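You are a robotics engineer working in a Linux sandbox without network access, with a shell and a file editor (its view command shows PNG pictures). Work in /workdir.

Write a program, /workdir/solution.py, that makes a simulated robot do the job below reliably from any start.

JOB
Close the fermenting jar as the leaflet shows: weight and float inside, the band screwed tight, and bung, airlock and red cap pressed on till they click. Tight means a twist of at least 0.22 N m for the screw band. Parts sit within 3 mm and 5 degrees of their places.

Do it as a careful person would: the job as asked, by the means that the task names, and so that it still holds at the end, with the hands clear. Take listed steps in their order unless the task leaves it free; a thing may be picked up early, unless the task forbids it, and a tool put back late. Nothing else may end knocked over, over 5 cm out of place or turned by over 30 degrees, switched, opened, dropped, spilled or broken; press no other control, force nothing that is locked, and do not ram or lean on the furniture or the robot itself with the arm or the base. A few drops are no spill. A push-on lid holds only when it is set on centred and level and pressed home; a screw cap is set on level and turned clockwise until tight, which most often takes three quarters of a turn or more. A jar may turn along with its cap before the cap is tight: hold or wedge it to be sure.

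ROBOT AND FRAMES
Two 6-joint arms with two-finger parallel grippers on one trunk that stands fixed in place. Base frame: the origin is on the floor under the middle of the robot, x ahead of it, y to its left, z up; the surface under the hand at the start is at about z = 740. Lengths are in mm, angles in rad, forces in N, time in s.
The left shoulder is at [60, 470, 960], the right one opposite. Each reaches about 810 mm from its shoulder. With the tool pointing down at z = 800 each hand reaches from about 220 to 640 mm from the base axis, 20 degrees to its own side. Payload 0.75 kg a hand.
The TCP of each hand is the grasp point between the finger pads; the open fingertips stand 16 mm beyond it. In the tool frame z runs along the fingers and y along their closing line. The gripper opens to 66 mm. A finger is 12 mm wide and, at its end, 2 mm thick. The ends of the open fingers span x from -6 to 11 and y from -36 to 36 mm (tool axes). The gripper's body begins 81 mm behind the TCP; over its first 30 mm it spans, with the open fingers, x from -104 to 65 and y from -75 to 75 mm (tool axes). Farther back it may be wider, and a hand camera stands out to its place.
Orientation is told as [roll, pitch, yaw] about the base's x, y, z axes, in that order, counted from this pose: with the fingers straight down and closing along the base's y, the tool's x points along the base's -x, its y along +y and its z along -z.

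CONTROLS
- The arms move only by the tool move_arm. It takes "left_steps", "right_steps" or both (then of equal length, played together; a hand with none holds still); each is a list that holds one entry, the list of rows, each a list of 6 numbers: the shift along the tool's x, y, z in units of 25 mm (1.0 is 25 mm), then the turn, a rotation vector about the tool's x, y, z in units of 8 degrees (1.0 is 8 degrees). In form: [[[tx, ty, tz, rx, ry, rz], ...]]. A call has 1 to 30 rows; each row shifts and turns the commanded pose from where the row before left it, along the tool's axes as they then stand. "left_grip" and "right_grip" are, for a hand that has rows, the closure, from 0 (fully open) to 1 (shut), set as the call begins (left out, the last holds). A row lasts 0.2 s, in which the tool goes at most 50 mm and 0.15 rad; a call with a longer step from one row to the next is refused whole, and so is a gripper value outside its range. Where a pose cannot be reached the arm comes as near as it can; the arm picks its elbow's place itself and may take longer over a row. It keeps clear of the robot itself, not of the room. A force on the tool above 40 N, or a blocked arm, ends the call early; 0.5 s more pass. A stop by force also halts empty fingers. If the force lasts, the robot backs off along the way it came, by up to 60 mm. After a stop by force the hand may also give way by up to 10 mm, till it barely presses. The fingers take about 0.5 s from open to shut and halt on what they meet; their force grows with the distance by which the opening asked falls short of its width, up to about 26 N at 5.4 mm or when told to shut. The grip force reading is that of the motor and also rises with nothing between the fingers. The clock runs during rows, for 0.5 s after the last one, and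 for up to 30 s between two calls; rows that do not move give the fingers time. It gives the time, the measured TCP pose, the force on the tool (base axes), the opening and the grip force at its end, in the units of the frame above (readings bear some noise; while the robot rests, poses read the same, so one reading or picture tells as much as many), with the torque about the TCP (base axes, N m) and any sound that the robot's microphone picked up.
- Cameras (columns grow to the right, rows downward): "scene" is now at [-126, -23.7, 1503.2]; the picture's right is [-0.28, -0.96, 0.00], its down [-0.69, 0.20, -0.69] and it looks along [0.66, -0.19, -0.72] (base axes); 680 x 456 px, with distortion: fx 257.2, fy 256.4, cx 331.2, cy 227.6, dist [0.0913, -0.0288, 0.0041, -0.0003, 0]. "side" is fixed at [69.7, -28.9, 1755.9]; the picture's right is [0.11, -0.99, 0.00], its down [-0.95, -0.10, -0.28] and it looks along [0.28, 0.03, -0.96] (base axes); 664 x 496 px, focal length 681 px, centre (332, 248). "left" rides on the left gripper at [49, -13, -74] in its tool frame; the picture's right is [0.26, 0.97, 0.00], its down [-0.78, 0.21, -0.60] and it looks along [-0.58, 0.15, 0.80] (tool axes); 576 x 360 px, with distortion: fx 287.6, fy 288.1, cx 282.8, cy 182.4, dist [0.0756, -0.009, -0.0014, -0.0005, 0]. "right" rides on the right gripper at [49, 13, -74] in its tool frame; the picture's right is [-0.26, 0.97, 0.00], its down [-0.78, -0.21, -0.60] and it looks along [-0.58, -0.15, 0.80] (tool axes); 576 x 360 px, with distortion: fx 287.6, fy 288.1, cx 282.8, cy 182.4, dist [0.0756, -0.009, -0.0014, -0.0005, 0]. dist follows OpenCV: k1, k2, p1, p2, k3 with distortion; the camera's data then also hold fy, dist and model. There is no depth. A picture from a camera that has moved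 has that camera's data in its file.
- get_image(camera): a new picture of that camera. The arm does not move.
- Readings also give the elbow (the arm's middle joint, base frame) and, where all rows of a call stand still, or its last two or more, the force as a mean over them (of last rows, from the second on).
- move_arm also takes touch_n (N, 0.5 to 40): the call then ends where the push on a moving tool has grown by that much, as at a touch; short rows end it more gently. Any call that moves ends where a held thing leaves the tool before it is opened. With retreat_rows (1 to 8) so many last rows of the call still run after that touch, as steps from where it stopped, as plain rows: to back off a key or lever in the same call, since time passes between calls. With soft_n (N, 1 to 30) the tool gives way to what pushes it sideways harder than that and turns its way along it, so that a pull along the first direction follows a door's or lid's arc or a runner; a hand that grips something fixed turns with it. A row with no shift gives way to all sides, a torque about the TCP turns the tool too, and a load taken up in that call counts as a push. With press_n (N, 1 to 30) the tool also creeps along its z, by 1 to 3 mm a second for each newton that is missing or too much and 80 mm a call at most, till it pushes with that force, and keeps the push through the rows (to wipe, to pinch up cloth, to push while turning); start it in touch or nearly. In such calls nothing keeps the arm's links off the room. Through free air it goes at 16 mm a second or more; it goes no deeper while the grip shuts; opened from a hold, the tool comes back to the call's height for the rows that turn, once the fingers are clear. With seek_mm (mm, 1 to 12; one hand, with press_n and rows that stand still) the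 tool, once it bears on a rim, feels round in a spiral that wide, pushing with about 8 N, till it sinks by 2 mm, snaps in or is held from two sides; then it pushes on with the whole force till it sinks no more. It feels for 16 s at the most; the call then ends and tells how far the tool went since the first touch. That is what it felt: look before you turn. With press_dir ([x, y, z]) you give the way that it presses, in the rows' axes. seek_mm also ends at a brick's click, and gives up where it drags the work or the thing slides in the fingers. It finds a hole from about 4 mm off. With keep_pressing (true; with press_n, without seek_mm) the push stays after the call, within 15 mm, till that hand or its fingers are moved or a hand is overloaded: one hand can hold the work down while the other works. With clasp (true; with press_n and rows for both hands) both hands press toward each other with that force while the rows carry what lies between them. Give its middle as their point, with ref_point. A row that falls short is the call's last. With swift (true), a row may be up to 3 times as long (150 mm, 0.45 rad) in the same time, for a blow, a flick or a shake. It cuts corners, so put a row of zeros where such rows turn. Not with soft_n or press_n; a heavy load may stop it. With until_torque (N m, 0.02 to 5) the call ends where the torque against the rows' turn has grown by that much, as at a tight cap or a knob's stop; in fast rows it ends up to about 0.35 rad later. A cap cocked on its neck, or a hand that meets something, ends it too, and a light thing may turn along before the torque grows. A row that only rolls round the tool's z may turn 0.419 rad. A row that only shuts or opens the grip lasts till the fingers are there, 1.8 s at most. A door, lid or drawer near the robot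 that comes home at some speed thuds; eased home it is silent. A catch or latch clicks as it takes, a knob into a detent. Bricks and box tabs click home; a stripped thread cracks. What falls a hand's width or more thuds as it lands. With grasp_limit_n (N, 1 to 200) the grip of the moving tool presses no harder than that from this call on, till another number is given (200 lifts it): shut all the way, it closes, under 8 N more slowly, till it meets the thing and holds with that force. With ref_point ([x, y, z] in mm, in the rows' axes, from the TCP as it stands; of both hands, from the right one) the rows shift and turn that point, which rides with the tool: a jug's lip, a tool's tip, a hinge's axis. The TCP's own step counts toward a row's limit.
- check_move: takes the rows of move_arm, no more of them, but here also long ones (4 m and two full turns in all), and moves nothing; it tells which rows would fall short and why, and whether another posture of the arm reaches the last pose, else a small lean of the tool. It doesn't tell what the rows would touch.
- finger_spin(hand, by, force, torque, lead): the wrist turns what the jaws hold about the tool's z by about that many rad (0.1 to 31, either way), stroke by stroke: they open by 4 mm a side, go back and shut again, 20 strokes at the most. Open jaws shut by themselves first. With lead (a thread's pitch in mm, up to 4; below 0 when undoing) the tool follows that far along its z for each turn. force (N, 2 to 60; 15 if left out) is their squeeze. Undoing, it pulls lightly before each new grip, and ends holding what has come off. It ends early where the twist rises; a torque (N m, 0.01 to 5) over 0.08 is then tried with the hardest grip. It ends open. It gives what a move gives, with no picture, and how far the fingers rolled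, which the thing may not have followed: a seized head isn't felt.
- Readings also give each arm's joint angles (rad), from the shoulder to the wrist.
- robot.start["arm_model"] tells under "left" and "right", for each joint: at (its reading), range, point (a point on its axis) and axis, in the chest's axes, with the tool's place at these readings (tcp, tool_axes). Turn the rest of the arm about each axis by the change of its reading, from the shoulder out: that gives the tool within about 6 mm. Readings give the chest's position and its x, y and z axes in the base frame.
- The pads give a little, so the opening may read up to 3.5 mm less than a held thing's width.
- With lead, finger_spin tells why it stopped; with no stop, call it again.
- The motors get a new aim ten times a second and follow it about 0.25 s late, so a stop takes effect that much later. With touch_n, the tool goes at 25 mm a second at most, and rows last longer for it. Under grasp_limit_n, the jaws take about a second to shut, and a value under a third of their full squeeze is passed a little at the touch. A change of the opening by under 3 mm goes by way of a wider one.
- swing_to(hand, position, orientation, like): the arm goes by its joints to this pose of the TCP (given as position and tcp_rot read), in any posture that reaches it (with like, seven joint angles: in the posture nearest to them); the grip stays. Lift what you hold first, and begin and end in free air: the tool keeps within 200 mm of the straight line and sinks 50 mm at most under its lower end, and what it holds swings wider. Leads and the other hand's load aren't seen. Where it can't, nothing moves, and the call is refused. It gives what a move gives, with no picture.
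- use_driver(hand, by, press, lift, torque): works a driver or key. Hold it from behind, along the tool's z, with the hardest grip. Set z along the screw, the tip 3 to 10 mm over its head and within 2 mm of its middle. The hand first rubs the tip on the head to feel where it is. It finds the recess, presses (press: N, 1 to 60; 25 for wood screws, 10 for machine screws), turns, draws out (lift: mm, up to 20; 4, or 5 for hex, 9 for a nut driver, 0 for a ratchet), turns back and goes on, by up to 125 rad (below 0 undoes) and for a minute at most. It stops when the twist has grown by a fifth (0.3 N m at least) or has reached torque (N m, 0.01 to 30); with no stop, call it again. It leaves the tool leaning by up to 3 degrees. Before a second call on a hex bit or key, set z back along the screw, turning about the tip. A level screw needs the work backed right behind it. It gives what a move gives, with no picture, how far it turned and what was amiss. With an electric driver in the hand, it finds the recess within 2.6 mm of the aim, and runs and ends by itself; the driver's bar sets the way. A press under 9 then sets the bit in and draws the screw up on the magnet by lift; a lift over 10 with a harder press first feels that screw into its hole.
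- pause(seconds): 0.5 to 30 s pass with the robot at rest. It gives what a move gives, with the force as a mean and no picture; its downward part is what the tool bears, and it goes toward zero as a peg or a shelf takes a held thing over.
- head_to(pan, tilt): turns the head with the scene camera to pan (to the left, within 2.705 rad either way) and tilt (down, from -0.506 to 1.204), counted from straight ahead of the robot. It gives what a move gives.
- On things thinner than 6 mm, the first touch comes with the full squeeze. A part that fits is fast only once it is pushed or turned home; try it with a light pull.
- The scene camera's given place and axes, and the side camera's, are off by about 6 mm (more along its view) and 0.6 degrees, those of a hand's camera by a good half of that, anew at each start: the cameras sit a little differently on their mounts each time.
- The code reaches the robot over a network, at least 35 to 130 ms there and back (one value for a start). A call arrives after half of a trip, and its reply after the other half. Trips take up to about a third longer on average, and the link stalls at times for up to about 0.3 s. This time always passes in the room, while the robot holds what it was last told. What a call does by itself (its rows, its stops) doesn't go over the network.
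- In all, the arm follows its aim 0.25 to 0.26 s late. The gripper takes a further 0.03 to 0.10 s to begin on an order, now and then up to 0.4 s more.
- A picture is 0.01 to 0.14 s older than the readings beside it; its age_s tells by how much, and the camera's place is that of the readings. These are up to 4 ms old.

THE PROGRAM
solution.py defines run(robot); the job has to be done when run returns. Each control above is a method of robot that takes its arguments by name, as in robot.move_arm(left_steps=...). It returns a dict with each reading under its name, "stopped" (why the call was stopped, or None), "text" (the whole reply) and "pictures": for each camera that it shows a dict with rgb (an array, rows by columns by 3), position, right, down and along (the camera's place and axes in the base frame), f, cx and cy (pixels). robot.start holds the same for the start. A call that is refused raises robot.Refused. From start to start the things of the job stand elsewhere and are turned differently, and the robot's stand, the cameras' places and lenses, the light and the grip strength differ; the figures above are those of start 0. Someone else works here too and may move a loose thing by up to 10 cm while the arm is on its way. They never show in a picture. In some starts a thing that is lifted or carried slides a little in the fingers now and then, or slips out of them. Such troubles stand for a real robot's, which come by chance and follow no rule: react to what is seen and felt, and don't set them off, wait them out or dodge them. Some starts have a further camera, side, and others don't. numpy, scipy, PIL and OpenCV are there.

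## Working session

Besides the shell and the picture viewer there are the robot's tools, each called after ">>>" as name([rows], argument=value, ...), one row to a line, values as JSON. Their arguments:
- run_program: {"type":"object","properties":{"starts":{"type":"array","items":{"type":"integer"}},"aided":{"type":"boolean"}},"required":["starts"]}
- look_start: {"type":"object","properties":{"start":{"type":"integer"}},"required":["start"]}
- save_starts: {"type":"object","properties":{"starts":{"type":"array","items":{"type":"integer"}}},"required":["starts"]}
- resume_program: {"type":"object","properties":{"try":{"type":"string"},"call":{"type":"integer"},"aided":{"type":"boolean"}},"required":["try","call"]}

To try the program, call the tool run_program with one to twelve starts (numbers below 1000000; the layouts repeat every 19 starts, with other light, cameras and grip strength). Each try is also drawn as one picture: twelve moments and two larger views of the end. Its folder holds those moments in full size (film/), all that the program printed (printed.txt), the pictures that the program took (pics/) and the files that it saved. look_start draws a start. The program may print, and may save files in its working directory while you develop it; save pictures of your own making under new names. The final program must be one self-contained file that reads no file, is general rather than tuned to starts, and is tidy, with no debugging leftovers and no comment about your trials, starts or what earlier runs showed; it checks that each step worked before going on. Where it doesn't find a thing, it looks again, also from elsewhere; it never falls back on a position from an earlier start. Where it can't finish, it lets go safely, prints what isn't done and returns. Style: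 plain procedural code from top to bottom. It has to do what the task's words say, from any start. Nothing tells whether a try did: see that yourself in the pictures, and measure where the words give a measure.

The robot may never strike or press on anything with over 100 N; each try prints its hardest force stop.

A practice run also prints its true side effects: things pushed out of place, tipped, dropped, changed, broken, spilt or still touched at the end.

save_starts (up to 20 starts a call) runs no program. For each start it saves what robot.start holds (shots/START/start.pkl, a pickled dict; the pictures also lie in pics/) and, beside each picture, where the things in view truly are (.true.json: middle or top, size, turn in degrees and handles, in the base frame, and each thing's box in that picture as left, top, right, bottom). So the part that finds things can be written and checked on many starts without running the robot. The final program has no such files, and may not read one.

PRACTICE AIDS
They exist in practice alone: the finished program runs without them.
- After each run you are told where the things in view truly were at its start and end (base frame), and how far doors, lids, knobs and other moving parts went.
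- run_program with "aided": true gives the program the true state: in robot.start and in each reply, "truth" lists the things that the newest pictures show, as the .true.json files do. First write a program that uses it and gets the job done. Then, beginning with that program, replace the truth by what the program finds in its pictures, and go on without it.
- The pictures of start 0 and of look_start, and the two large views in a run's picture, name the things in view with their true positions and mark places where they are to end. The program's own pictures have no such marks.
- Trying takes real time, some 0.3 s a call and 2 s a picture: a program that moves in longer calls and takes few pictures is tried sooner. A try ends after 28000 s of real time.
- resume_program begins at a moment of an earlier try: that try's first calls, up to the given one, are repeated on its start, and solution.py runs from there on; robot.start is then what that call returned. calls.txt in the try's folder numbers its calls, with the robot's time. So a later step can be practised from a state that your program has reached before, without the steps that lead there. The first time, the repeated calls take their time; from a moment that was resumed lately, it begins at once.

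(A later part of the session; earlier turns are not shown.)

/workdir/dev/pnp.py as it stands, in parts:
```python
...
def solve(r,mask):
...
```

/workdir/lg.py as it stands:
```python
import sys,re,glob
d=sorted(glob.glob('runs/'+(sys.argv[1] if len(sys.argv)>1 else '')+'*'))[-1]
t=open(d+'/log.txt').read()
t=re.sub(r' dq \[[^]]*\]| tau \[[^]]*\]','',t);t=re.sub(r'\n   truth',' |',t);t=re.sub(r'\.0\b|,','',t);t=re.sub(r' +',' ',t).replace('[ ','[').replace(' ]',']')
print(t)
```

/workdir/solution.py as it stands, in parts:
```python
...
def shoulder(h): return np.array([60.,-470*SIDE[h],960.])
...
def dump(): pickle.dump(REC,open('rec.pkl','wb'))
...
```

```bash
mkdir -p /workdir/src; cd /workdir; cat > src/10_head.py <<'E'
"""Close the fermenting jar: weight, lid, screw band, bung, airlock, float and red cap.

Lengths are in mm and angles in rad. Both arms are first calibrated on the parts board. One hand
then fits each part while the camera of the other hand watches from the side.
"""
import cv2
import numpy as np
from scipy.optimize import least_squares
from scipy.spatial.transform import Rotation

TABLE_Z = 740.0
BOARD = np.array([250.0, 160.0, 18.0])
UP = np.array([0.0, 0.0, 1.0])

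SIDE = {"left": -1.0, "right": 1.0}
OTHER = {"left": "right", "right": "left"}
SHOULDER = {hand: np.array([60.0, -470.0 * side, 960.0]) for hand, side in SIDE.items()}
UPPER_ARM, FOREARM, WRIST, KINK = 305.9, 300.0, 199.8, 0.196
DOWN = np.diag([-1.0, 1.0, -1.0])
FLANGE = np.array([[0.0, 0.0, 1.0], [0.0, 1.0, 0.0], [-1.0, 0.0, 0.0]])
TIP = np.array([4.6, 0.0, 16.0])
FULL_OPENING = 66.0
# How far a motor's aim leads its joint while the joint falls (first row) or rises (second row).
LEAD = np.array([[0.0, -30.0, -14.0, -2.0, -7.0, 0.0], [0.0, -4.0, -1.0, 2.0, 3.0, 0.0]]) / 1000
LEAD_RANGE = np.array([3.0, 14.0, 10.0, 6.0, 8.0, 8.0]) / 1000

# Corners of a finger in tool axes, y counted outward from its pad.
FINGER = np.array([[9.54, 1.71, 16.0], [17.39, 19.52, -24.0], [-0.29, -0.05, 16.0],
                   [-14.77, 3.98, -24.0], [9.54, -0.05, 16.0]])

link = {}
arms = {}
board = {}
things = {}


E
cat > src/20_arm.py <<'E'
# ---------------------------------------------------------------- geometry

def unit(vector):
    return vector / np.maximum(np.linalg.norm(vector, axis=-1, keepdims=True), 1e-9)


def turn(vector):
    return Rotation.from_rotvec(vector).as_matrix()


def about(axis, angle):
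    """Rotation about the x (0), y (1) or z (2) axis."""
    i, j = (axis + 1) % 3, (axis + 2) % 3
    matrix = np.eye(3)
    matrix[i, i] = matrix[j, j] = np.cos(angle)
    matrix[j, i], matrix[i, j] = np.sin(angle), -np.sin(angle)
    return matrix


def apart(a, b):
    """Horizontal distance."""
    return np.linalg.norm(np.asarray(a)[..., :2] - np.asarray(b)[..., :2], axis=-1)


def at_height(point, z):
    return np.array([point[0], point[1], z])


def forward(hand, q):
    """Place and axes of the tool for six joint angles."""
    side = SIDE[hand]
    axes = about(2, side * q[0]) @ about(1, q[1])
    place = SHOULDER[hand] + axes @ about(1, KINK)[:, 2] * UPPER_ARM
    axes = axes @ about(1, q[2] - np.pi / 2)
    place = place + axes[:, 0] * FOREARM
    axes = axes @ about(0, side * q[3]) @ about(1, q[4]) @ about(0, side * q[5])
    return place + axes[:, 0] * WRIST, axes @ FLANGE


def inverse(hand, point, lean, roll=0.0, ref=TIP):
    """Joint angles that put the tool's point ref there, the tool leaning away from the shoulder."""
    lever = about(1, -lean) @ DOWN @ about(2, roll) @ (ref + WRIST * UP)
    away = point - SHOULDER[hand]
    out = np.sqrt(max(away[0] ** 2 + away[1] ** 2 - lever[1] ** 2, 1.0))
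    azimuth = np.arctan2(away[1], away[0]) - np.arctan2(lever[1], out)
    r, h = out - lever[0], away[2] - lever[2]
    cosine = (r * r + h * h - UPPER_ARM ** 2 - FOREARM ** 2) / (2 * UPPER_ARM * FOREARM)
    bend = np.arccos(np.clip(cosine, -1, 1))
    lift = np.arctan2(r, h) - np.arctan2(FOREARM * np.sin(bend), UPPER_ARM + FOREARM * np.cos(bend))
    return np.array([SIDE[hand] * azimuth, lift - KINK, bend + KINK, 0.0,
                     np.pi - lean - lift - bend, SIDE[hand] * roll])


def reaches(hand, point, lean, roll=0.0, ref=TIP, bend=0.5):
    """Whether the arm gets there with its elbow still bent that much."""
    q = inverse(hand, point, lean, roll, ref)
    return bend + KINK < q[2] < 2.9 and -1.0 < q[1] < 1.15 and -1.7 < q[4] < 2.1


# ---------------------------------------------------------------- moving the arms

def call(control, **arguments):
    """Use a control of the robot, and keep its readings and the sounds that it heard."""
    reply = getattr(link["robot"], control)(**arguments)
    link["reply"] = reply
    link["heard"] += (reply.get("heard") or "").split()
    return reply


def reading(hand, name):
    return np.array(link["reply"][f"{hand}_{name}"], float)


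def joints(hand):
    """The joint readings, refined by the finer reading of the tool's place."""
    q = np.delete(reading(hand, "joint angles"), 2)
    miss = reading(hand, "position") - forward(hand, q)[0]
    return q + np.linalg.pinv(levers(hand, q, np.zeros(3)), rcond=0.05) @ miss


def levers(hand, q, ref):
    """How far the tool's point ref moves for each rad of each joint."""
    poses = [forward(hand, q + step) for step in np.eye(7, 6, -1) * 1e-5]
    points = np.array([place + axes @ ref for place, axes in poses])
    return (points[1:] - points[0]).T / 1e-5


def pose(hand):
    return forward(hand, joints(hand) + arms[hand]["offset"])


def where(hand, ref=TIP):
    place, axes = pose(hand)
    return place + axes @ ref


def attitude(hand):
    """Lean and roll of the tool."""
    q = joints(hand) + arms[hand]["offset"]
    axes = about(2, -SIDE[hand] * q[0]) @ forward(hand, q)[1]
    return np.arctan2(axes[0, 2], -axes[2, 2]), np.arctan2(axes[1, 0], axes[1, 1])


def swing(hand, q):
    """Go by the joints. This also tells exactly where the motors aim."""
    arm = arms[hand]
    aim = q + arm["lead"].mean(axis=0)
    place, axes = forward(hand, aim)
    call("swing_to", hand=hand, position=place.tolist(), like=np.insert(aim, 2, 0.0).tolist(),
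         orientation=Rotation.from_matrix(axes @ DOWN).as_euler("xyz").tolist())
    arm["aim"] = aim


def play(hand, aims, opening=None, **options):
    """Send a series of joint aims as rows. Tells whether they ran through."""
    arm = arms[hand]
    rows = []
    for aim in aims:
        change = np.abs(aim - arm["aim"])
        series = np.linspace(arm["aim"], aim, 2 + int(change @ [14, 14, 9, 7, 7, 7]))
        poses = [forward(hand, q) for q in series]
        for (start, axes), (end, turned) in zip(poses, poses[1:]):
            spin = Rotation.from_matrix(axes.T @ turned).as_rotvec()
            rows.append(np.r_[(end - start) @ axes / 25, np.degrees(spin) / 8].tolist())
        arm["aim"] = aim
    if opening is not None:
        options[f"{hand}_grip"] = float(np.clip(1 - opening / FULL_OPENING, 0, 1))
    for first in range(0, len(rows), 30):
        if call("move_arm", **{f"{hand}_steps": [rows[first:first + 30]]}, **options)["stopped"]:
            swing(hand, joints(hand))
            return False
    return True


def drive(hand, path, learn=True, **options):
    """Follow a joint path, each motor leading by its friction, and end with the motors at ease."""
    lead = arms[hand]["lead"]
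    steps = np.diff(np.vstack([joints(hand), path]), axis=0)
    leads = np.where(steps > 1e-5, lead[1], np.where(steps < -1e-5, lead[0], lead.mean(axis=0)))
    aims = list(path + leads)
    ease = path[-1] + lead.mean(axis=0)
    if not play(hand, aims + [aims[-1]] * 2 + [ease + [0, 0.006, 0, 0, 0, 0], ease], **options):
        raise RuntimeError(f"the {hand} arm was stopped on its way")
    if learn:
        moved = np.array([steps[-1] < -1e-5, steps[-1] > 1e-5])
        lead += moved * (path[-1] - joints(hand)) * [0.3, 0.8, 0.8, 0.3, 0.6, 0.3]
        np.clip(lead, LEAD - LEAD_RANGE, LEAD + LEAD_RANGE, out=lead)


def move(hand, point, lean, roll=0.0, ref=TIP, step=25.0, **options):
    """Bring the tool's point ref there in a straight line."""
    if not reaches(hand, point, lean, roll, ref, bend=0.2):
        raise RuntimeError(f"the {hand} arm cannot reach {np.round(point)}")
    start, end = np.r_[where(hand, ref), attitude(hand)], np.r_[point, lean, roll]
    count = 2 + int(np.linalg.norm((end - start) / [step, step, step, 0.08, 0.12]))
    path = [inverse(hand, s[:3], s[3], s[4], ref) for s in np.linspace(start, end, count)[1:]]
    drive(hand, path - arms[hand]["offset"], **options)


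def nudge(hand, shift, ref=TIP, **options):
    """A small shift by the waist, shoulder and wrist; the elbow, which sticks, stays as it is."""
    q = joints(hand)
    lever = levers(hand, q + arms[hand]["offset"], ref)[:, [0, 1, 4]]
    change = np.linalg.solve(lever, shift)
    q[[0, 1, 4]] += change * (np.abs(change) * np.linalg.norm(lever, axis=0) > [0.1, 0.5, 0.25])
    drive(hand, q[None], **options)


def settle(hand, point, ref=TIP, within=0.5):
    """Nudge the tool's point ref until it is there. Tells whether it got there."""
    for _ in range(8):
        miss = point - where(hand, ref)
        if np.hypot(*miss[:2]) < within and abs(miss[2]) < 2 * within:
            return True
        nudge(hand, miss, ref)
    return False


def grip(hand, opening, force=200):
    """Set the opening of the fingers; gives the width at which they stand."""
    play(hand, [arms[hand]["aim"]] * 6, opening=opening, grasp_limit_n=force)
    return float(reading(hand, "grip_width"))


def park_place(hand):
    return np.array([330.0, -430.0 * SIDE[hand], 1040.0])


E
cat > dev/wrap.py <<'E'


# ======================= dev wrapper
import pickle, time, traceback
np.set_printoptions(precision=1,suppress=True,linewidth=200)
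REC=[];TRUTH={};DRV=[]
def log(*a):
    with open('log.txt','a') as f: print(*a,file=f)
def _note(r):
    for t in r.get('truth') or []: TRUTH[t['name'].split()[-1]]=t
    if r.get('heard'): log('   >>>',r['heard'])
    if r.get('stopped'): log('   STOPPED',r['stopped'])
    ex=[l for l in r['text'].split('\n') if not l.startswith(('left_','right_','chest','head','clock','heard')) and 'pictures' not in r]
    if ex and 'left_position' in r: log('   TEXT',ex)
    return r
class _R:
    def __init__(s,r): s.r=r;s.start=r.start;s.Refused=r.Refused;s.n=0;_note(r.start)
    def __getattr__(s,k):
        def f(**a):
            s.n+=1;r=_note(getattr(s.r,k)(**a))
            if k=='get_image':
                c=a['camera'];REC.append(dict(n=s.n,cam=c,tag=TAG[-1],pic={k:v for k,v in r['pictures'][c].items() if k!='rgb'},last={k:v for k,v in link['reply'].items() if k not in('pictures','text','truth')},truth=dict(TRUTH),state=pickle.loads(pickle.dumps((arms,board,things)))))
            return r
        return f
TAG=['']
_drive=drive
def drive(hand,path,**k):
    q0=joints(hand);L=arms[hand]['lead'].copy();_drive(hand,path,**k);DRV.append((hand,q0,np.array(path)[-2:],L,joints(hand),k,TAG[-1]))
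_run=run
def run(robot):
    try: _run(_R(robot))
    except BaseException: log(traceback.format_exc());raise
    finally: pickle.dump((REC,DRV),open('rec.pkl','wb'))
E
cat > dev/t1.py <<'E'
def picture(c): return link['robot'].get_image(camera=c)['pictures'][c]
def gaze(hand, target, lean, roll, distance):
    ref = arms[hand]['mount'][0] + distance*unit(np.array([-0.33,-0.1*SIDE[hand],0.93]))
    p,R=forward(hand,inverse(hand,target,lean,roll,ref))
    return p+R@TIP, reaches(hand,target,lean,roll,ref)
def run(robot):
    link.update(robot=robot,reply=robot.start,heard=[])
    for h in SIDE:
        arms[h]=dict(offset=np.zeros(6),lead=LEAD.copy());p,R=pose(h);c=robot.start['pictures'][h]
        arms[h]['mount']=(R.T@(c['position']-p),R.T@np.array([c['right'],c['down'],c['along']]).T)
    for h in SIDE: swing(h,inverse(h,park_place(h),0.0))
    call('head_to',pan=0.0,tilt=0.9)
    TAG[0]='over';picture('scene')
    if 'side' in robot.start['pictures']: picture('side')
    b=np.array([*TRUTH['board']['centre'][:2],758.])
    for h in SIDE:
        TAG[0]='cal';s=SIDE[h]
        for lean,roll,dist,w in((.3,0,300,66),(.1,.8,330,66),(.3,1.5,360,66),(.7,.6,400,66),(.75,-.5,420,66),(.35,-1.4,370,66),(-.1,-.7,300,66),(0,0,360,66)):
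            for lean in np.arange(lean,1.2,.05):
                tip,ok=gaze(h,b,lean,s*roll,dist)
                while tip[2]<925: dist+=10;tip,ok=gaze(h,b,lean,s*roll,dist)
                if ok and tip[0]<470: break
            else: log('none',h,roll);continue
            move(h,tip,lean,s*roll,opening=w);picture(h);log(h,tip,round(lean,2),roll,dist,where(h)-tip)
        TAG[0]='survey'
        for az,r,lean,w in((1.1,400,.35,66),(.7,380,.35,66),(.35,380,.3,66),(.4,280,.05,66),(.4,280,.05,36),(.4,280,.05,22)):
            tip=at_height(SHOULDER[h]+r*np.array([np.cos(az),s*np.sin(az),0]),1000.)
            if w<66: grip(h,w);TAG[0]='finger'
            else: move(h,tip,lean)
            picture(h)
        for az,r,z,lean in((1.1,600,960,.65),(1.1,600,930,.65),(1.1,603,925,.65),(1.102,601,922,.65),(.8,450,950,.4),(.8,450,920,.4),(.803,449,917,.4)):
            tip=at_height(SHOULDER[h]+r*np.array([np.cos(az),s*np.sin(az),0]),z);n=robot.n
            if np.linalg.norm(tip-where(h))>12: move(h,tip,lean)
            e=where(h)-tip;ok=settle(h,tip);e1=where(h)-tip;n=robot.n-n;call('pause',seconds=5);log('settle',e,ok,n,e1,'creep',where(h)-tip-e1,np.degrees(np.array(attitude(h))-[lean,0]))
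        move(h,park_place(h),0.,opening=66)
E
cat src/10_head.py src/20_arm.py dev/t1.py dev/wrap.py > solution.py
```

```text
(no output)
```

>>> run_program(starts=[7], aided=true)

```text
start 7: the program ran to its end; ended at 391 s after 154 calls; force stops 0; side effects: none; picture: runs/033_start7/film.png
truly, at the start (base frame, mm): fermenting jar middle [467.0, 195.0, 807.0], turned 45.0 degrees; pickling weight middle [331.0, 37.0, 771.0], turned -81.0 degrees; airlock lid middle [410.0, 49.0, 767.0], turned -81.0 degrees; airlock float middle [335.0, -23.0, 779.0], turned -81.0 degrees; screw band middle [418.0, -36.0, 767.0], turned -81.0 degrees; rubber bung middle [533.0, 23.0, 752.0], turned -142.0 degrees; airlock middle [559.0, -243.0, 778.0], turned 170.0 degrees; airlock cap middle [357.0, -134.0, 764.0], turned -81.0 degrees; airlock parts board middle [383.0, -41.0, 749.0], turned -81.0 degrees; fermenting jar leaflet middle [680.0, 204.0, 873.0], turned -85.0 degrees
truly, at the end (base frame, mm): fermenting jar middle [467.0, 195.0, 807.0], turned 45.0 degrees; pickling weight middle [331.0, 37.0, 771.0], turned -81.0 degrees; airlock lid middle [410.0, 49.0, 767.0], turned -81.0 degrees; airlock float middle [335.0, -23.0, 779.0], turned -81.0 degrees; screw band middle [418.0, -36.0, 767.0], turned -81.0 degrees; rubber bung middle [533.0, 23.0, 752.0], turned -142.0 degrees; airlock middle [559.0, -243.0, 778.0], turned 170.0 degrees; airlock cap middle [357.0, -134.0, 764.0], turned -81.0 degrees
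```

```bash
cd /workdir; python3 lg.py | cut -c1-220
```

```text
left [307.5 49. 932.5] 0.3 0 310 [-0.2 0.8 -0.8]
left [304. -22.2 973.5] 0.1 0.8 330 [0.7 -0.6 0.9]
left [289.5 -24.4 1000.3] 0.3 1.5 360 [0.5 -0.7 -3.6]
left [218.3 132.7 939.2] 0.7 0.6 400 [0.7 -0.3 6.4]
left [229. 224.4 926.9] 0.75 -0.5 450 [0.2 -0.7 2.5]
left [362.3 102. 986.4] 0.35 -1.4 370 [-1.4 1.8 -1.1]
left [365.2 24.3 946.6] 0.05 -0.7 300 [-0.1 1. -2.5]
left [317.8 23.1 1001.7] 0.05 0 360 [1.3 -1.2 -7.7]
settle [0.7 0.5 -3.4] True 8 [-0.4 0.3 -0.7] creep [0.3 0.1 0.7] [-0.3 0.3]
settle [-0.2 -2.2 0.3] True 2 [-0.4 -0.2 -1.] creep [0.2 0.2 0.5] [-0.3 0.1]
settle [-1.6 2.6 4.5] True 2 [-0.1 0.3 0.2] creep [0.3 0.2 0.2] [0.1 0.5]
settle [2.2 -0.7 3.4] False 8 [-0.8 0.3 -0.4] creep [0.9 0. 0.8] [-0.6 1.4]
settle [-0.3 1.2 2.9] True 3 [0.1 0.4 0.8] creep [0.4 -0.1 0.7] [0.2 -0.]
settle [-0.4 -0.3 0.8] True 1 [-0.4 -0.3 0.8] creep [0.4 -0. 0.4] [0. 0.1]
settle [1.7 -0.1 4.2] False 8 [0.7 0.8 0.5] creep [0. -0.2 0.4] [-0.7 0.5]
right [301. -126.3 931.3] 0.3 0 310 [-0.5 -1.1 -0.3]
right [301.9 -55.6 972.6] 0.1 0.8 330 [-0.2 -0.4 0.1]
right [287.1 -51.8 999.2] 0.3 1.5 360 [0.5 -0.8 -0.]
right [206.7 -204.1 937.5] 0.7 0.6 400 [-0.2 1.6 4.7]
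right [207.4 -292.7 925.9] 0.75 -0.5 450 [-1. -0.2 1.3]
right [350.1 -181.6 985.9] 0.35 -1.4 370 [-0.5 1.5 0.1]
right [378.9 -83.5 953.3] -0.1 -0.7 300 [0.5 -0.3 -2.3]
right [320.1 -91.4 1005.] 0 0 360 [0.7 1.2 -8.7]
settle [0.2 1. -0.7] False 10 [0.1 -0.3 -0.2] creep [-0.5 -0. 0.6] [-0.4 -0.4]
settle [0.5 -0.5 0.1] False 9 [-0.2 0.1 0.2] creep [-0.1 -0.3 -0.1] [0.1 0.5]
settle [-1.6 -2.9 5.1] True 1 [-0. 0.5 1.] creep [-0.2 -0.3 -0.] [0.7 0.5]
settle [1.7 1.4 4.] True 3 [-0.2 0. -0.3] creep [-0.1 -0.2 0.2] [-0.2 1.1]
settle [-0.6 0.2 2.9] True 5 [-0. -0.1 0.1] creep [-0.3 -0.3 -0.2] [0.2 0.2]
settle [-0.5 0.9 0.5] True 4 [-0. 0. -0.5] creep [-0.1 -0.2 -0.1] [-0. 0.2]
settle [1.5 -0.4 2.4] True 2 [0.2 0. 0.3] creep [-0.1 -0.1 -0.] [-0.5 0.1]
```

```bash
cd /workdir; ls -la --time-style=full-iso runs/033_start7 runs/033_start7/pics | awk '{print $7,$9}' | sed -n '4,14p;36,40p'; python3 - <<'E'
import pickle,numpy as np
np.set_printoptions(precision=1,suppress=True,linewidth=200)
R,D=pickle.load(open('runs/033_start7/rec.pkl','rb'))
for h,q0,P,L,q1,k,t in D[12:42]:
    print(h[0],'q4 %.2f'%q1[4],'want',(P[-1]-q0)*1e3,'miss',(q1-P[-1])*1e3)
E
```

```text
02:54:52.492290987 ..
00:00:00.000000000 calls.txt
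02:59:59.172303922 film
00:00:00.000000000 film.png
02:59:38.280303041 log.txt
02:58:29.951880683 pics
02:54:53.112291013 printed.txt
02:59:42.908303236 rec.pkl
02:54:52.505760983 solution.py
 
 
00:00:00.000000000 020_left.json
00:00:00.000000000 020_left.png
00:00:00.000000000 023_left.json
00:00:00.000000000 023_left.png
00:00:00.000000000 027_left.json
l q4 0.68 want [ 702.1  717.4 -635.5    2.1 -673.4    5. ] miss [-1.   6.6 -2.8 -2.2  4.4  0. ]
l q4 0.69 want [ 1.5 -5.5  0.   0.   0.   0. ] miss [-0.7  5.3  0.2 -0.8  2.2  3. ]
l q4 0.69 want [ 0.9 -5.4  0.   0.  -2.9  0. ] miss [ 2.4  5.3 -0.2 -8.9  5.8  9. ]
l q4 0.69 want [-0.4 -5.2  0.   0.  -5.5  0. ] miss [ 0.2  4.8 -0.5 -7.   1.7  0. ]
l q4 0.69 want [ 1.4 -4.6  0.   0.   0.   0. ] miss [-0.7  1.8  0.1 -3.8  0.2  5. ]
l q4 0.69 want [ 1.5 -1.8  0.   0.  -1.3  0. ] miss [ -0.4   0.9   0.5 -12.2   2.    7. ]
l q4 0.69 want [ 3.2 -1.1  0.   0.  -2.6  0. ] miss [-0.   0.9 -0.9  2.   3.7 -3. ]
l q4 0.59 want [ -7.4  28.3  59.8  32.9 -93.  -21. ] miss [ 2.5  4.5 -7.2 -3.1 -0.2  2. ]
l q4 0.60 want [-1.9 -1.8  0.   0.  10.9  0. ] miss [ 1.2  0.9  2.1 -1.8 -3.5  0. ]
l q4 0.58 want [ -0.4  11.7   0.    0.  -19.5   0. ] miss [-0.1 -2.  -0.4 -2.1  0.5 -2. ]
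l q4 0.59 want [0.6 2.2 0.  0.  0.  0. ] miss [-0.5 -0.8  0.1  2.   2.  -3. ]
l q4 0.59 want [2.7 3.8 0.  0.  8.5 0. ] miss [-0.1 -1.   1.1 -6.9  0.3  6. ]
l q4 0.59 want [ 1.5  0.   0.   0.  -2.1  0. ] miss [ -1.3   1.1  -1.1 -12.3   1.1   9. ]
l q4 0.59 want [3.8 0.  0.  0.  0.  0. ] miss [-2.8 -0.4  0.1 -1.8 -0.9  2. ]
l q4 0.60 want [3.1 0.  0.  0.  1.3 0. ] miss [-1.4 -0.2 -0.3 -9.   6.8  7. ]
l q4 0.59 want [ 3.2  0.   0.   0.  -6.3  0. ] miss [-3.2 -0.2  0.2 -3.  -6.6 -2. ]
l q4 0.59 want [3.8 0.  0.  0.  6.3 0. ] miss [-3.  -0.6  1.   0.1 -0.8 -5. ]
l q4 0.59 want [3. 1. 0. 0. 0. 0.] miss [ 0.7  2.  -0.9 -4.9  1.5  3. ]
l q4 0.60 want [ 0.3 -1.7  0.   0.   0.   0. ] miss [ 0.5 -0.3  0.7  2.8  1.6 -5. ]
l q4 0.83 want [-311.4 -389.   400.    47.1  227.4  -14. ] miss [-0.2 -8.1  1.3 -3.4  3.4  2. ]
l q4 0.82 want [ 1.4  7.4  0.   0.  -5.4  0. ] miss [ 2.4 -1.4 -0.4 -3.4 -1.2  5. ]
l q4 0.82 want [-1.2  1.6  0.   0.   1.7  0. ] miss [-0.8 -2.1  0.3 -0.   0.6 -2. ]
l q4 0.73 want [ -1.1  40.5  58.7   7.  -96.5  -5. ] miss [ 2.7 -1.3 -1.  -5.1  2.3  3. ]
l q4 0.73 want [2.6 8.5 0.  0.  4.5 0. ] miss [-0.2  0.1  0.5 -3.9 -3.4  2. ]
l q4 0.74 want [1.4 0.  0.  0.  2.5 0. ] miss [ 2.  -0.7  0.3 -9.9  4.8  9. ]
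l q4 0.73 want [ 1.2  0.   0.   0.  -5.2  0. ] miss [-1.3  0.3 -0.3 -0.  -2.1  2. ]
l q4 0.73 want [1.3 0.  0.  0.  2.5 0. ] miss [-1.4 -0.1 -0.2 -0.  -2.6  0. ]
l q4 0.74 want [1.5 0.  0.  0.  2.8 0. ] miss [-0.8 -0.7 -0.1 -8.8  3.3  5. ]
l q4 0.74 want [ 3.6  0.   0.   0.  -3.1  0. ] miss [ 1.8 -0.3 -0.3 -4.9  4.  -4. ]
l q4 0.74 want [ 0.   1.6  0.   0.  -3.4  0. ] miss [-0.1  2.  -0.8 -4.   0.6  2. ]
```

```bash
cd /workdir; python3 - <<'E'
s=open('src/20_arm.py').read()
a=s.index("def play(");b=s.index("def move(")
s=s[:a]+'''def play(hand, aims, opening=None, **options):
    """Send a series of joint aims as rows. Tells whether they ran through."""
    arm = arms[hand]
    rows = []
    for aim in aims:
        row = row_between(hand, arm["aim"], aim)
        count = 2 + int(max(np.linalg.norm(row[:3]) / 1.8, np.linalg.norm(row[3:])))
        series = np.linspace(arm["aim"], aim, count)
        rows += [row_between(hand, *pair) for pair in zip(series, series[1:])]
        arm["aim"] = aim
    if opening is not None:
        options[f"{hand}_grip"] = float(np.clip(1 - opening / FULL_OPENING, 0, 1))
    for first in range(0, len(rows), 30):
        if call("move_arm", **{f"{hand}_steps": [rows[first:first + 30]]}, **options)["stopped"]:
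            swing(hand, joints(hand))
            return False
    return True


def row_between(hand, first, second):
    (start, axes), (end, turned) = forward(hand, first), forward(hand, second)
    spin = Rotation.from_matrix(axes.T @ turned).as_rotvec()
    return np.r_[(end - start) @ axes / 25, np.degrees(spin) / 8].tolist()


def drive(hand, path, learn=True, **options):
    """Follow a joint path, each motor leading by its friction, and end with the motors at ease."""
    lead = arms[hand]["lead"]
    steps = np.diff(np.vstack([joints(hand), path]), axis=0)
    leads = np.where(steps > 1e-5, lead[1], np.where(steps < -1e-5, lead[0], lead.mean(axis=0)))
    aims = list(path + leads)
    ease = path[-1] + lead.mean(axis=0)
    if not play(hand, aims + [aims[-1]] * VAR['hold'] + [ease + [0, 0.006, 0, 0, 0, 0]]*VAR['dither']+[ease], **options):
        raise RuntimeError(f"the {hand} arm was stopped on its way")
    if learn:
        moved = np.array([steps[-1] < -1e-5, steps[-1] > 1e-5])
        lead += moved * (path[-1] - joints(hand)) * [0, 0.8, 0.6, 0, 0.4, 0]
        np.clip(lead, LEAD - LEAD_RANGE, LEAD + LEAD_RANGE, out=lead)


'''+s[b:]
s=s.replace('''    q[[0, 1, 4]] += change''','''    q[[0, 3, 5]] = arms[hand]["aim"][[0, 3, 5]]
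    q[[0, 1, 4]] += change''')
open('src/20_arm.py','w').write(s)
s=open('src/10_head.py').read()
s=s.replace("[[0.0, -30.0, -14.0, -2.0, -7.0, 0.0], [0.0, -4.0, -1.0, 2.0, 3.0, 0.0]]","[[0.0, -32.0, -14.0, 0.0, -7.0, 0.0], [0.0, -3.0, -1.0, 0.0, 3.0, 0.0]]")
open('src/10_head.py','w').write(s)
s=open('dev/t1.py').read()
s=s.replace("        for az,r,z,lean in((1.1,600,960","        log('T',real(),link['reply']['clock'],robot.n)\n        for az,r,z,lean in((1.1,600,960")
s=s.replace("call('pause',seconds=5);log('settle',e,ok,n,e1,'creep',where(h)-tip-e1,","log('settle',e,ok,n,e1,")
s=s.replace("        TAG[0]='cal';","        VAR['dither']=int(h=='left');log('T',real(),link['reply']['clock'],robot.n)\n        TAG[0]='cal';")
s+='''    log('T',real(),link['reply']['clock'],robot.n);call('pause',seconds=20);log('T',real(),link['reply']['clock'],robot.n)
VAR=dict(hold=1,dither=0)
def real():
    import os
    open('t','w').write('x');return round(os.stat('t').st_mtime%10000,1),round(time.time()%10000,1)
'''
open('dev/t1.py','w').write(s)
E
cat src/10_head.py src/20_arm.py dev/t1.py dev/wrap.py > solution.py
```

```text
(no output)
```

>>> run_program(starts=[4,8,2,18,9,16], aided=true)

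```text
start 4: the simulator could not run this start; take another

start 8: the simulator could not run this start; take another

start 2: the simulator could not run this start; take another

start 18: the simulator could not run this start; take another

start 9: the simulator could not run this start; take another

start 16: the simulator could not run this start; take another
```

```bash
cd /workdir; for s in 4 8 2 18 9 16; do grep '^T' runs/034_start$s/log.txt | tr '\n' ' '; echo; grep '^settle' runs/034_start$s/log.txt | sed -E 's/.*(True|False) ([0-9]+).*/\2/' | tr '\n' ' '; echo; grep -E 'none|TEXT|STOP' runs/034_start$s/log.txt; done
```

```text
T (4877.7, 4877.7) 4.1 5 T (4939.6, 4939.6) 46.9 33 T (4998.5, 4998.5) 107.7 70 
5 3 8 8 3 2 7 
none right 0.6
T (4879.4, 4879.4) 4.6 5 T (4938.5, 4938.5) 45.9 33 T (5010.7, 5010.7) 117.3 79 
9 2 4 7 9 9 5 
T (4916.3, 4916.3) 4.7 5 T (4973.7, 4973.7) 46.0 33 T (5037.0, 5037.0) 114.4 76 
9 9 4 4 6 8 2 
T (4876.5, 4876.5) 4.4 5 T (4937.0, 4937.0) 44.8 33 T (4985.3, 4985.3) 92.9 62 
9 3 8 2 2 2 2 
T (4880.6, 4880.6) 4.8 5 T (4943.1, 4943.1) 48.2 33 T (4997.2, 4997.2) 105.0 66 
9 9 2 4 3 2 3 
T (4914.9, 4914.9) 4.4 5 T (4969.4, 4969.4) 44.7 33 T (5046.7, 5046.7) 128.2 88 
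9 9 7 8 9 4 8 
```

```bash
cd /workdir
ls runs/034_start4 runs/034_start8/pics | head -50 | tr '\n' ' '; cat > /tmp/t.py <<'E'
exec(open('src/10_head.py').read()+open('src/20_arm.py').read()+open('dev/t1.py').read())
h='right';arms[h]=dict(mount=(np.array([49,13,-74.]),None))
for b in([362,-302],[362,-106],[379,-148],[395,-137],[430,-210],[329,-103],[383,-41]):
    b=np.array([*b,758.]);hang=False
    for lean,roll,dist in((.7,.6,400),(.75,-.5,420)):
        for lean in np.arange(lean,1.2,.05):
            tip,ok=gaze(h,b,lean,roll,dist);n=0
            while tip[2]<925 and n<2000: dist+=10;n+=1;tip,ok=gaze(h,b,lean,roll,dist)
            hang|=n>=2000
            if hang or ok and tip[0]<470: break
    print(b,hang)
E
timeout 100 python3 /tmp/t.py
```

```text
runs/034_start4: log.txt pics printed.txt solution.py t  runs/034_start8/pics: 000_left.json 000_left.png 000_right.json 000_right.png 000_scene.json 000_scene.png 000_side.json 000_side.png 004_scene.json 004_scene.png 005_side.json 005_side.png 008_left.json 008_left.png 010_left.json 010_left.png 013_left.json 013_left.png 015_left.json 015_left.png 018_left.json 018_left.png 020_left.json 020_left.png 023_left.json 023_left.png 025_left.json 025_left.png 028_left.json 028_left.png 030_left.json 030_left.png 033_left.json 033_left.png 035_left.json 035_left.png 037_left.json 037_left.png 040_left.json 040_left.png 101_right.json 101_right.png [ 362. -302.  758.] True
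[ 362. -106.  758.] True
[ 379. -148.  758.] True
[ 395. -137.  758.] True
[ 430. -210.  758.] True
[ 329. -103.  758.] True
[383. -41. 758.] False
```

```bash
cd /workdir; python3 - <<'E'
s=open('dev/wrap.py').read()
s=s.replace("import pickle, time, traceback","import pickle, time, traceback, faulthandler\nT0=time.time();LIMIT=3000;_WD=open('watchdog.txt','w')\ndef _dog():\n    faulthandler.dump_traceback_later(240,exit=True,file=_WD)\n    if time.time()-T0>LIMIT: raise SystemExit('dev time limit')")
s=s.replace("s.n+=1;r=","_dog();s.n+=1;r=").replace("    try: _run(","    _dog()\n    try: _run(").replace("finally: pickle","finally: faulthandler.cancel_dump_traceback_later();pickle")
open('dev/wrap.py','w').write(s)
E
grep -h '^settle' runs/034_start{8,16,2}/log.txt
```

```text
settle [ 0.5  2.9 -4.6] False 9 [0.5 0.8 0.1] [-0.3 -0.1]
settle [ 0.5  1.8 -1.6] True 2 [-0.5 -0.  -0.4] [0.  0.2]
settle [-1.8  2.7  4.6] True 4 [-0.2 -0.3  0.6] [0.5 0. ]
settle [ 1.7 -1.5  3.6] True 7 [ 0.1  0.3 -0.3] [0.1 0.1]
settle [1.2 0.6 2.9] False 9 [-0.   0.4 -1. ] [0.4 0.2]
settle [-1.2  1.2 -0.2] False 9 [-0.3  0.5 -0.2] [-0.  0.]
settle [1.3 0.7 2.8] True 5 [-0.1 -0.2  0.5] [-0.7 -0. ]
settle [-0.7  0.2 -3.4] False 9 [1.  0.1 0.9] [-0.4  0.4]
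settle [1.8 0.6 2.1] False 9 [ 0.   0.  -0.6] [-0.3  0.1]
settle [-1.4  2.7  4.4] True 7 [ 0.  -0.4  0.5] [0.7 0.1]
settle [ 2.  -1.7  3.5] False 8 [0.1 0.4 0.5] [-0.2  0.1]
settle [ 0.8 -0.6  3. ] False 9 [ 0.7 -0.1  0.4] [-0.3  0.2]
settle [0.7 0.4 0.4] True 4 [-0.1 -0.3  0.5] [0.2 0.2]
settle [ 1.6 -0.1  3.5] False 8 [ 0.1 -0.1  0.3] [-0.5  0.3]
settle [ 0.3  0.5 -5. ] False 9 [-1.1  0.3 -0.7] [ 0.1 -0.1]
settle [-1.2 -1.1  1.5] False 9 [-0.8  1.9 -0.5] [ 0.8 -0.2]
settle [-2.2  4.5  4.5] True 4 [-0.4 -0.  -0.6] [ 1.9 -0. ]
settle [ 1.6 -1.3  2.4] True 4 [-0.2  0.2 -0.4] [ 1.4 -0. ]
settle [0.2 0.8 3.2] True 6 [-0.4 -0.2 -0.4] [0.2 0. ]
settle [-0.5 -0.4  0.9] True 8 [-0.   0.4 -0.4] [ 0.4 -0.1]
settle [1.6 0.7 2.6] True 2 [-0.5  0.2 -0.5] [ 0.1 -0.2]
```

```bash
cd /workdir; python3 - <<'E'
s=open('src/20_arm.py').read()
s=s.replace("aims + [aims[-1]] * VAR['hold'] + [ease + [0, 0.006, 0, 0, 0, 0]]*VAR['dither']+[ease]","aims + [aims[-1], ease]")
open('src/20_arm.py','w').write(s)
E
cat > dev/t1.py <<'E'
def picture(c): return link['robot'].get_image(camera=c)['pictures'][c]
def gaze(hand, target, lean, roll, height):
    camera = arms[hand]['mount'][0]
    line = np.array([-0.33, -0.1 * SIDE[hand], 0.93])
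    for lean in sorted(np.arange(-0.2, 0.95, 0.05), key=lambda other: abs(other - lean)):
        rise = (about(1, -lean) @ DOWN @ about(2, roll))[2]
        ref = camera + line * (target[2] - height - rise @ (camera - TIP)) / (rise @ line)
        place, axes = forward(hand, inverse(hand, target, lean, roll, ref))
        tip = place + axes @ TIP
        if reaches(hand, target, lean, roll, ref) and 170 < tip[0] < 470 and apart(tip, SHOULDER[hand]) > 280:
            return tip, lean, roll
def run(robot):
    link.update(robot=robot,reply=robot.start,heard=[])
    for h in SIDE:
        arms[h]=dict(offset=np.zeros(6),lead=LEAD.copy());p,R=pose(h);c=robot.start['pictures'][h]
        arms[h]['mount']=(R.T@(c['position']-p),R.T@np.array([c['right'],c['down'],c['along']]).T)
    for h in SIDE: swing(h,inverse(h,park_place(h),0.0))
    call('head_to',pan=0.0,tilt=0.9)
    TAG[0]='over';picture('scene')
    if 'side' in robot.start['pictures']: picture('side')
    b=np.array([*TRUTH['board']['centre'][:2],758.])
    for h in SIDE:
        TAG[0]='cal';s=SIDE[h]
        for lean,roll,z in((.6,-.3,930),(.35,-1.3,990),(-.1,-.6,950),(.25,0.1,930),(0,.8,1000),(.45,1.3,960)):
            g=gaze(h,b,lean,s*roll,z)
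            if g: move(h,*g,step=40);picture(h)
            else: log('none',h,roll)
        TAG[0]='survey'
        for az,r,lean,w in((1.1,400,.35,66),(.7,380,.35,66),(.35,380,.3,66),(.3,280,.05,66),(.3,280,.05,30)):
            tip=at_height(SHOULDER[h]+r*np.array([np.cos(az),s*np.sin(az),0]),1000.)
            if w<66: grip(h,w);TAG[0]='finger'
            else: move(h,tip,lean,step=40)
            picture(h)
        move(h,park_place(h),0.,opening=66)
    log('T',time.time()-T0,link['reply']['clock'])
E
cat src/10_head.py src/20_arm.py dev/t1.py dev/wrap.py > solution.py; grep -n while solution.py
```

```text
4:then fits each part while the camera of the other hand watches from the side.
23:# How far a motor's aim leads its joint while the joint falls (first row) or rises (second row).
```

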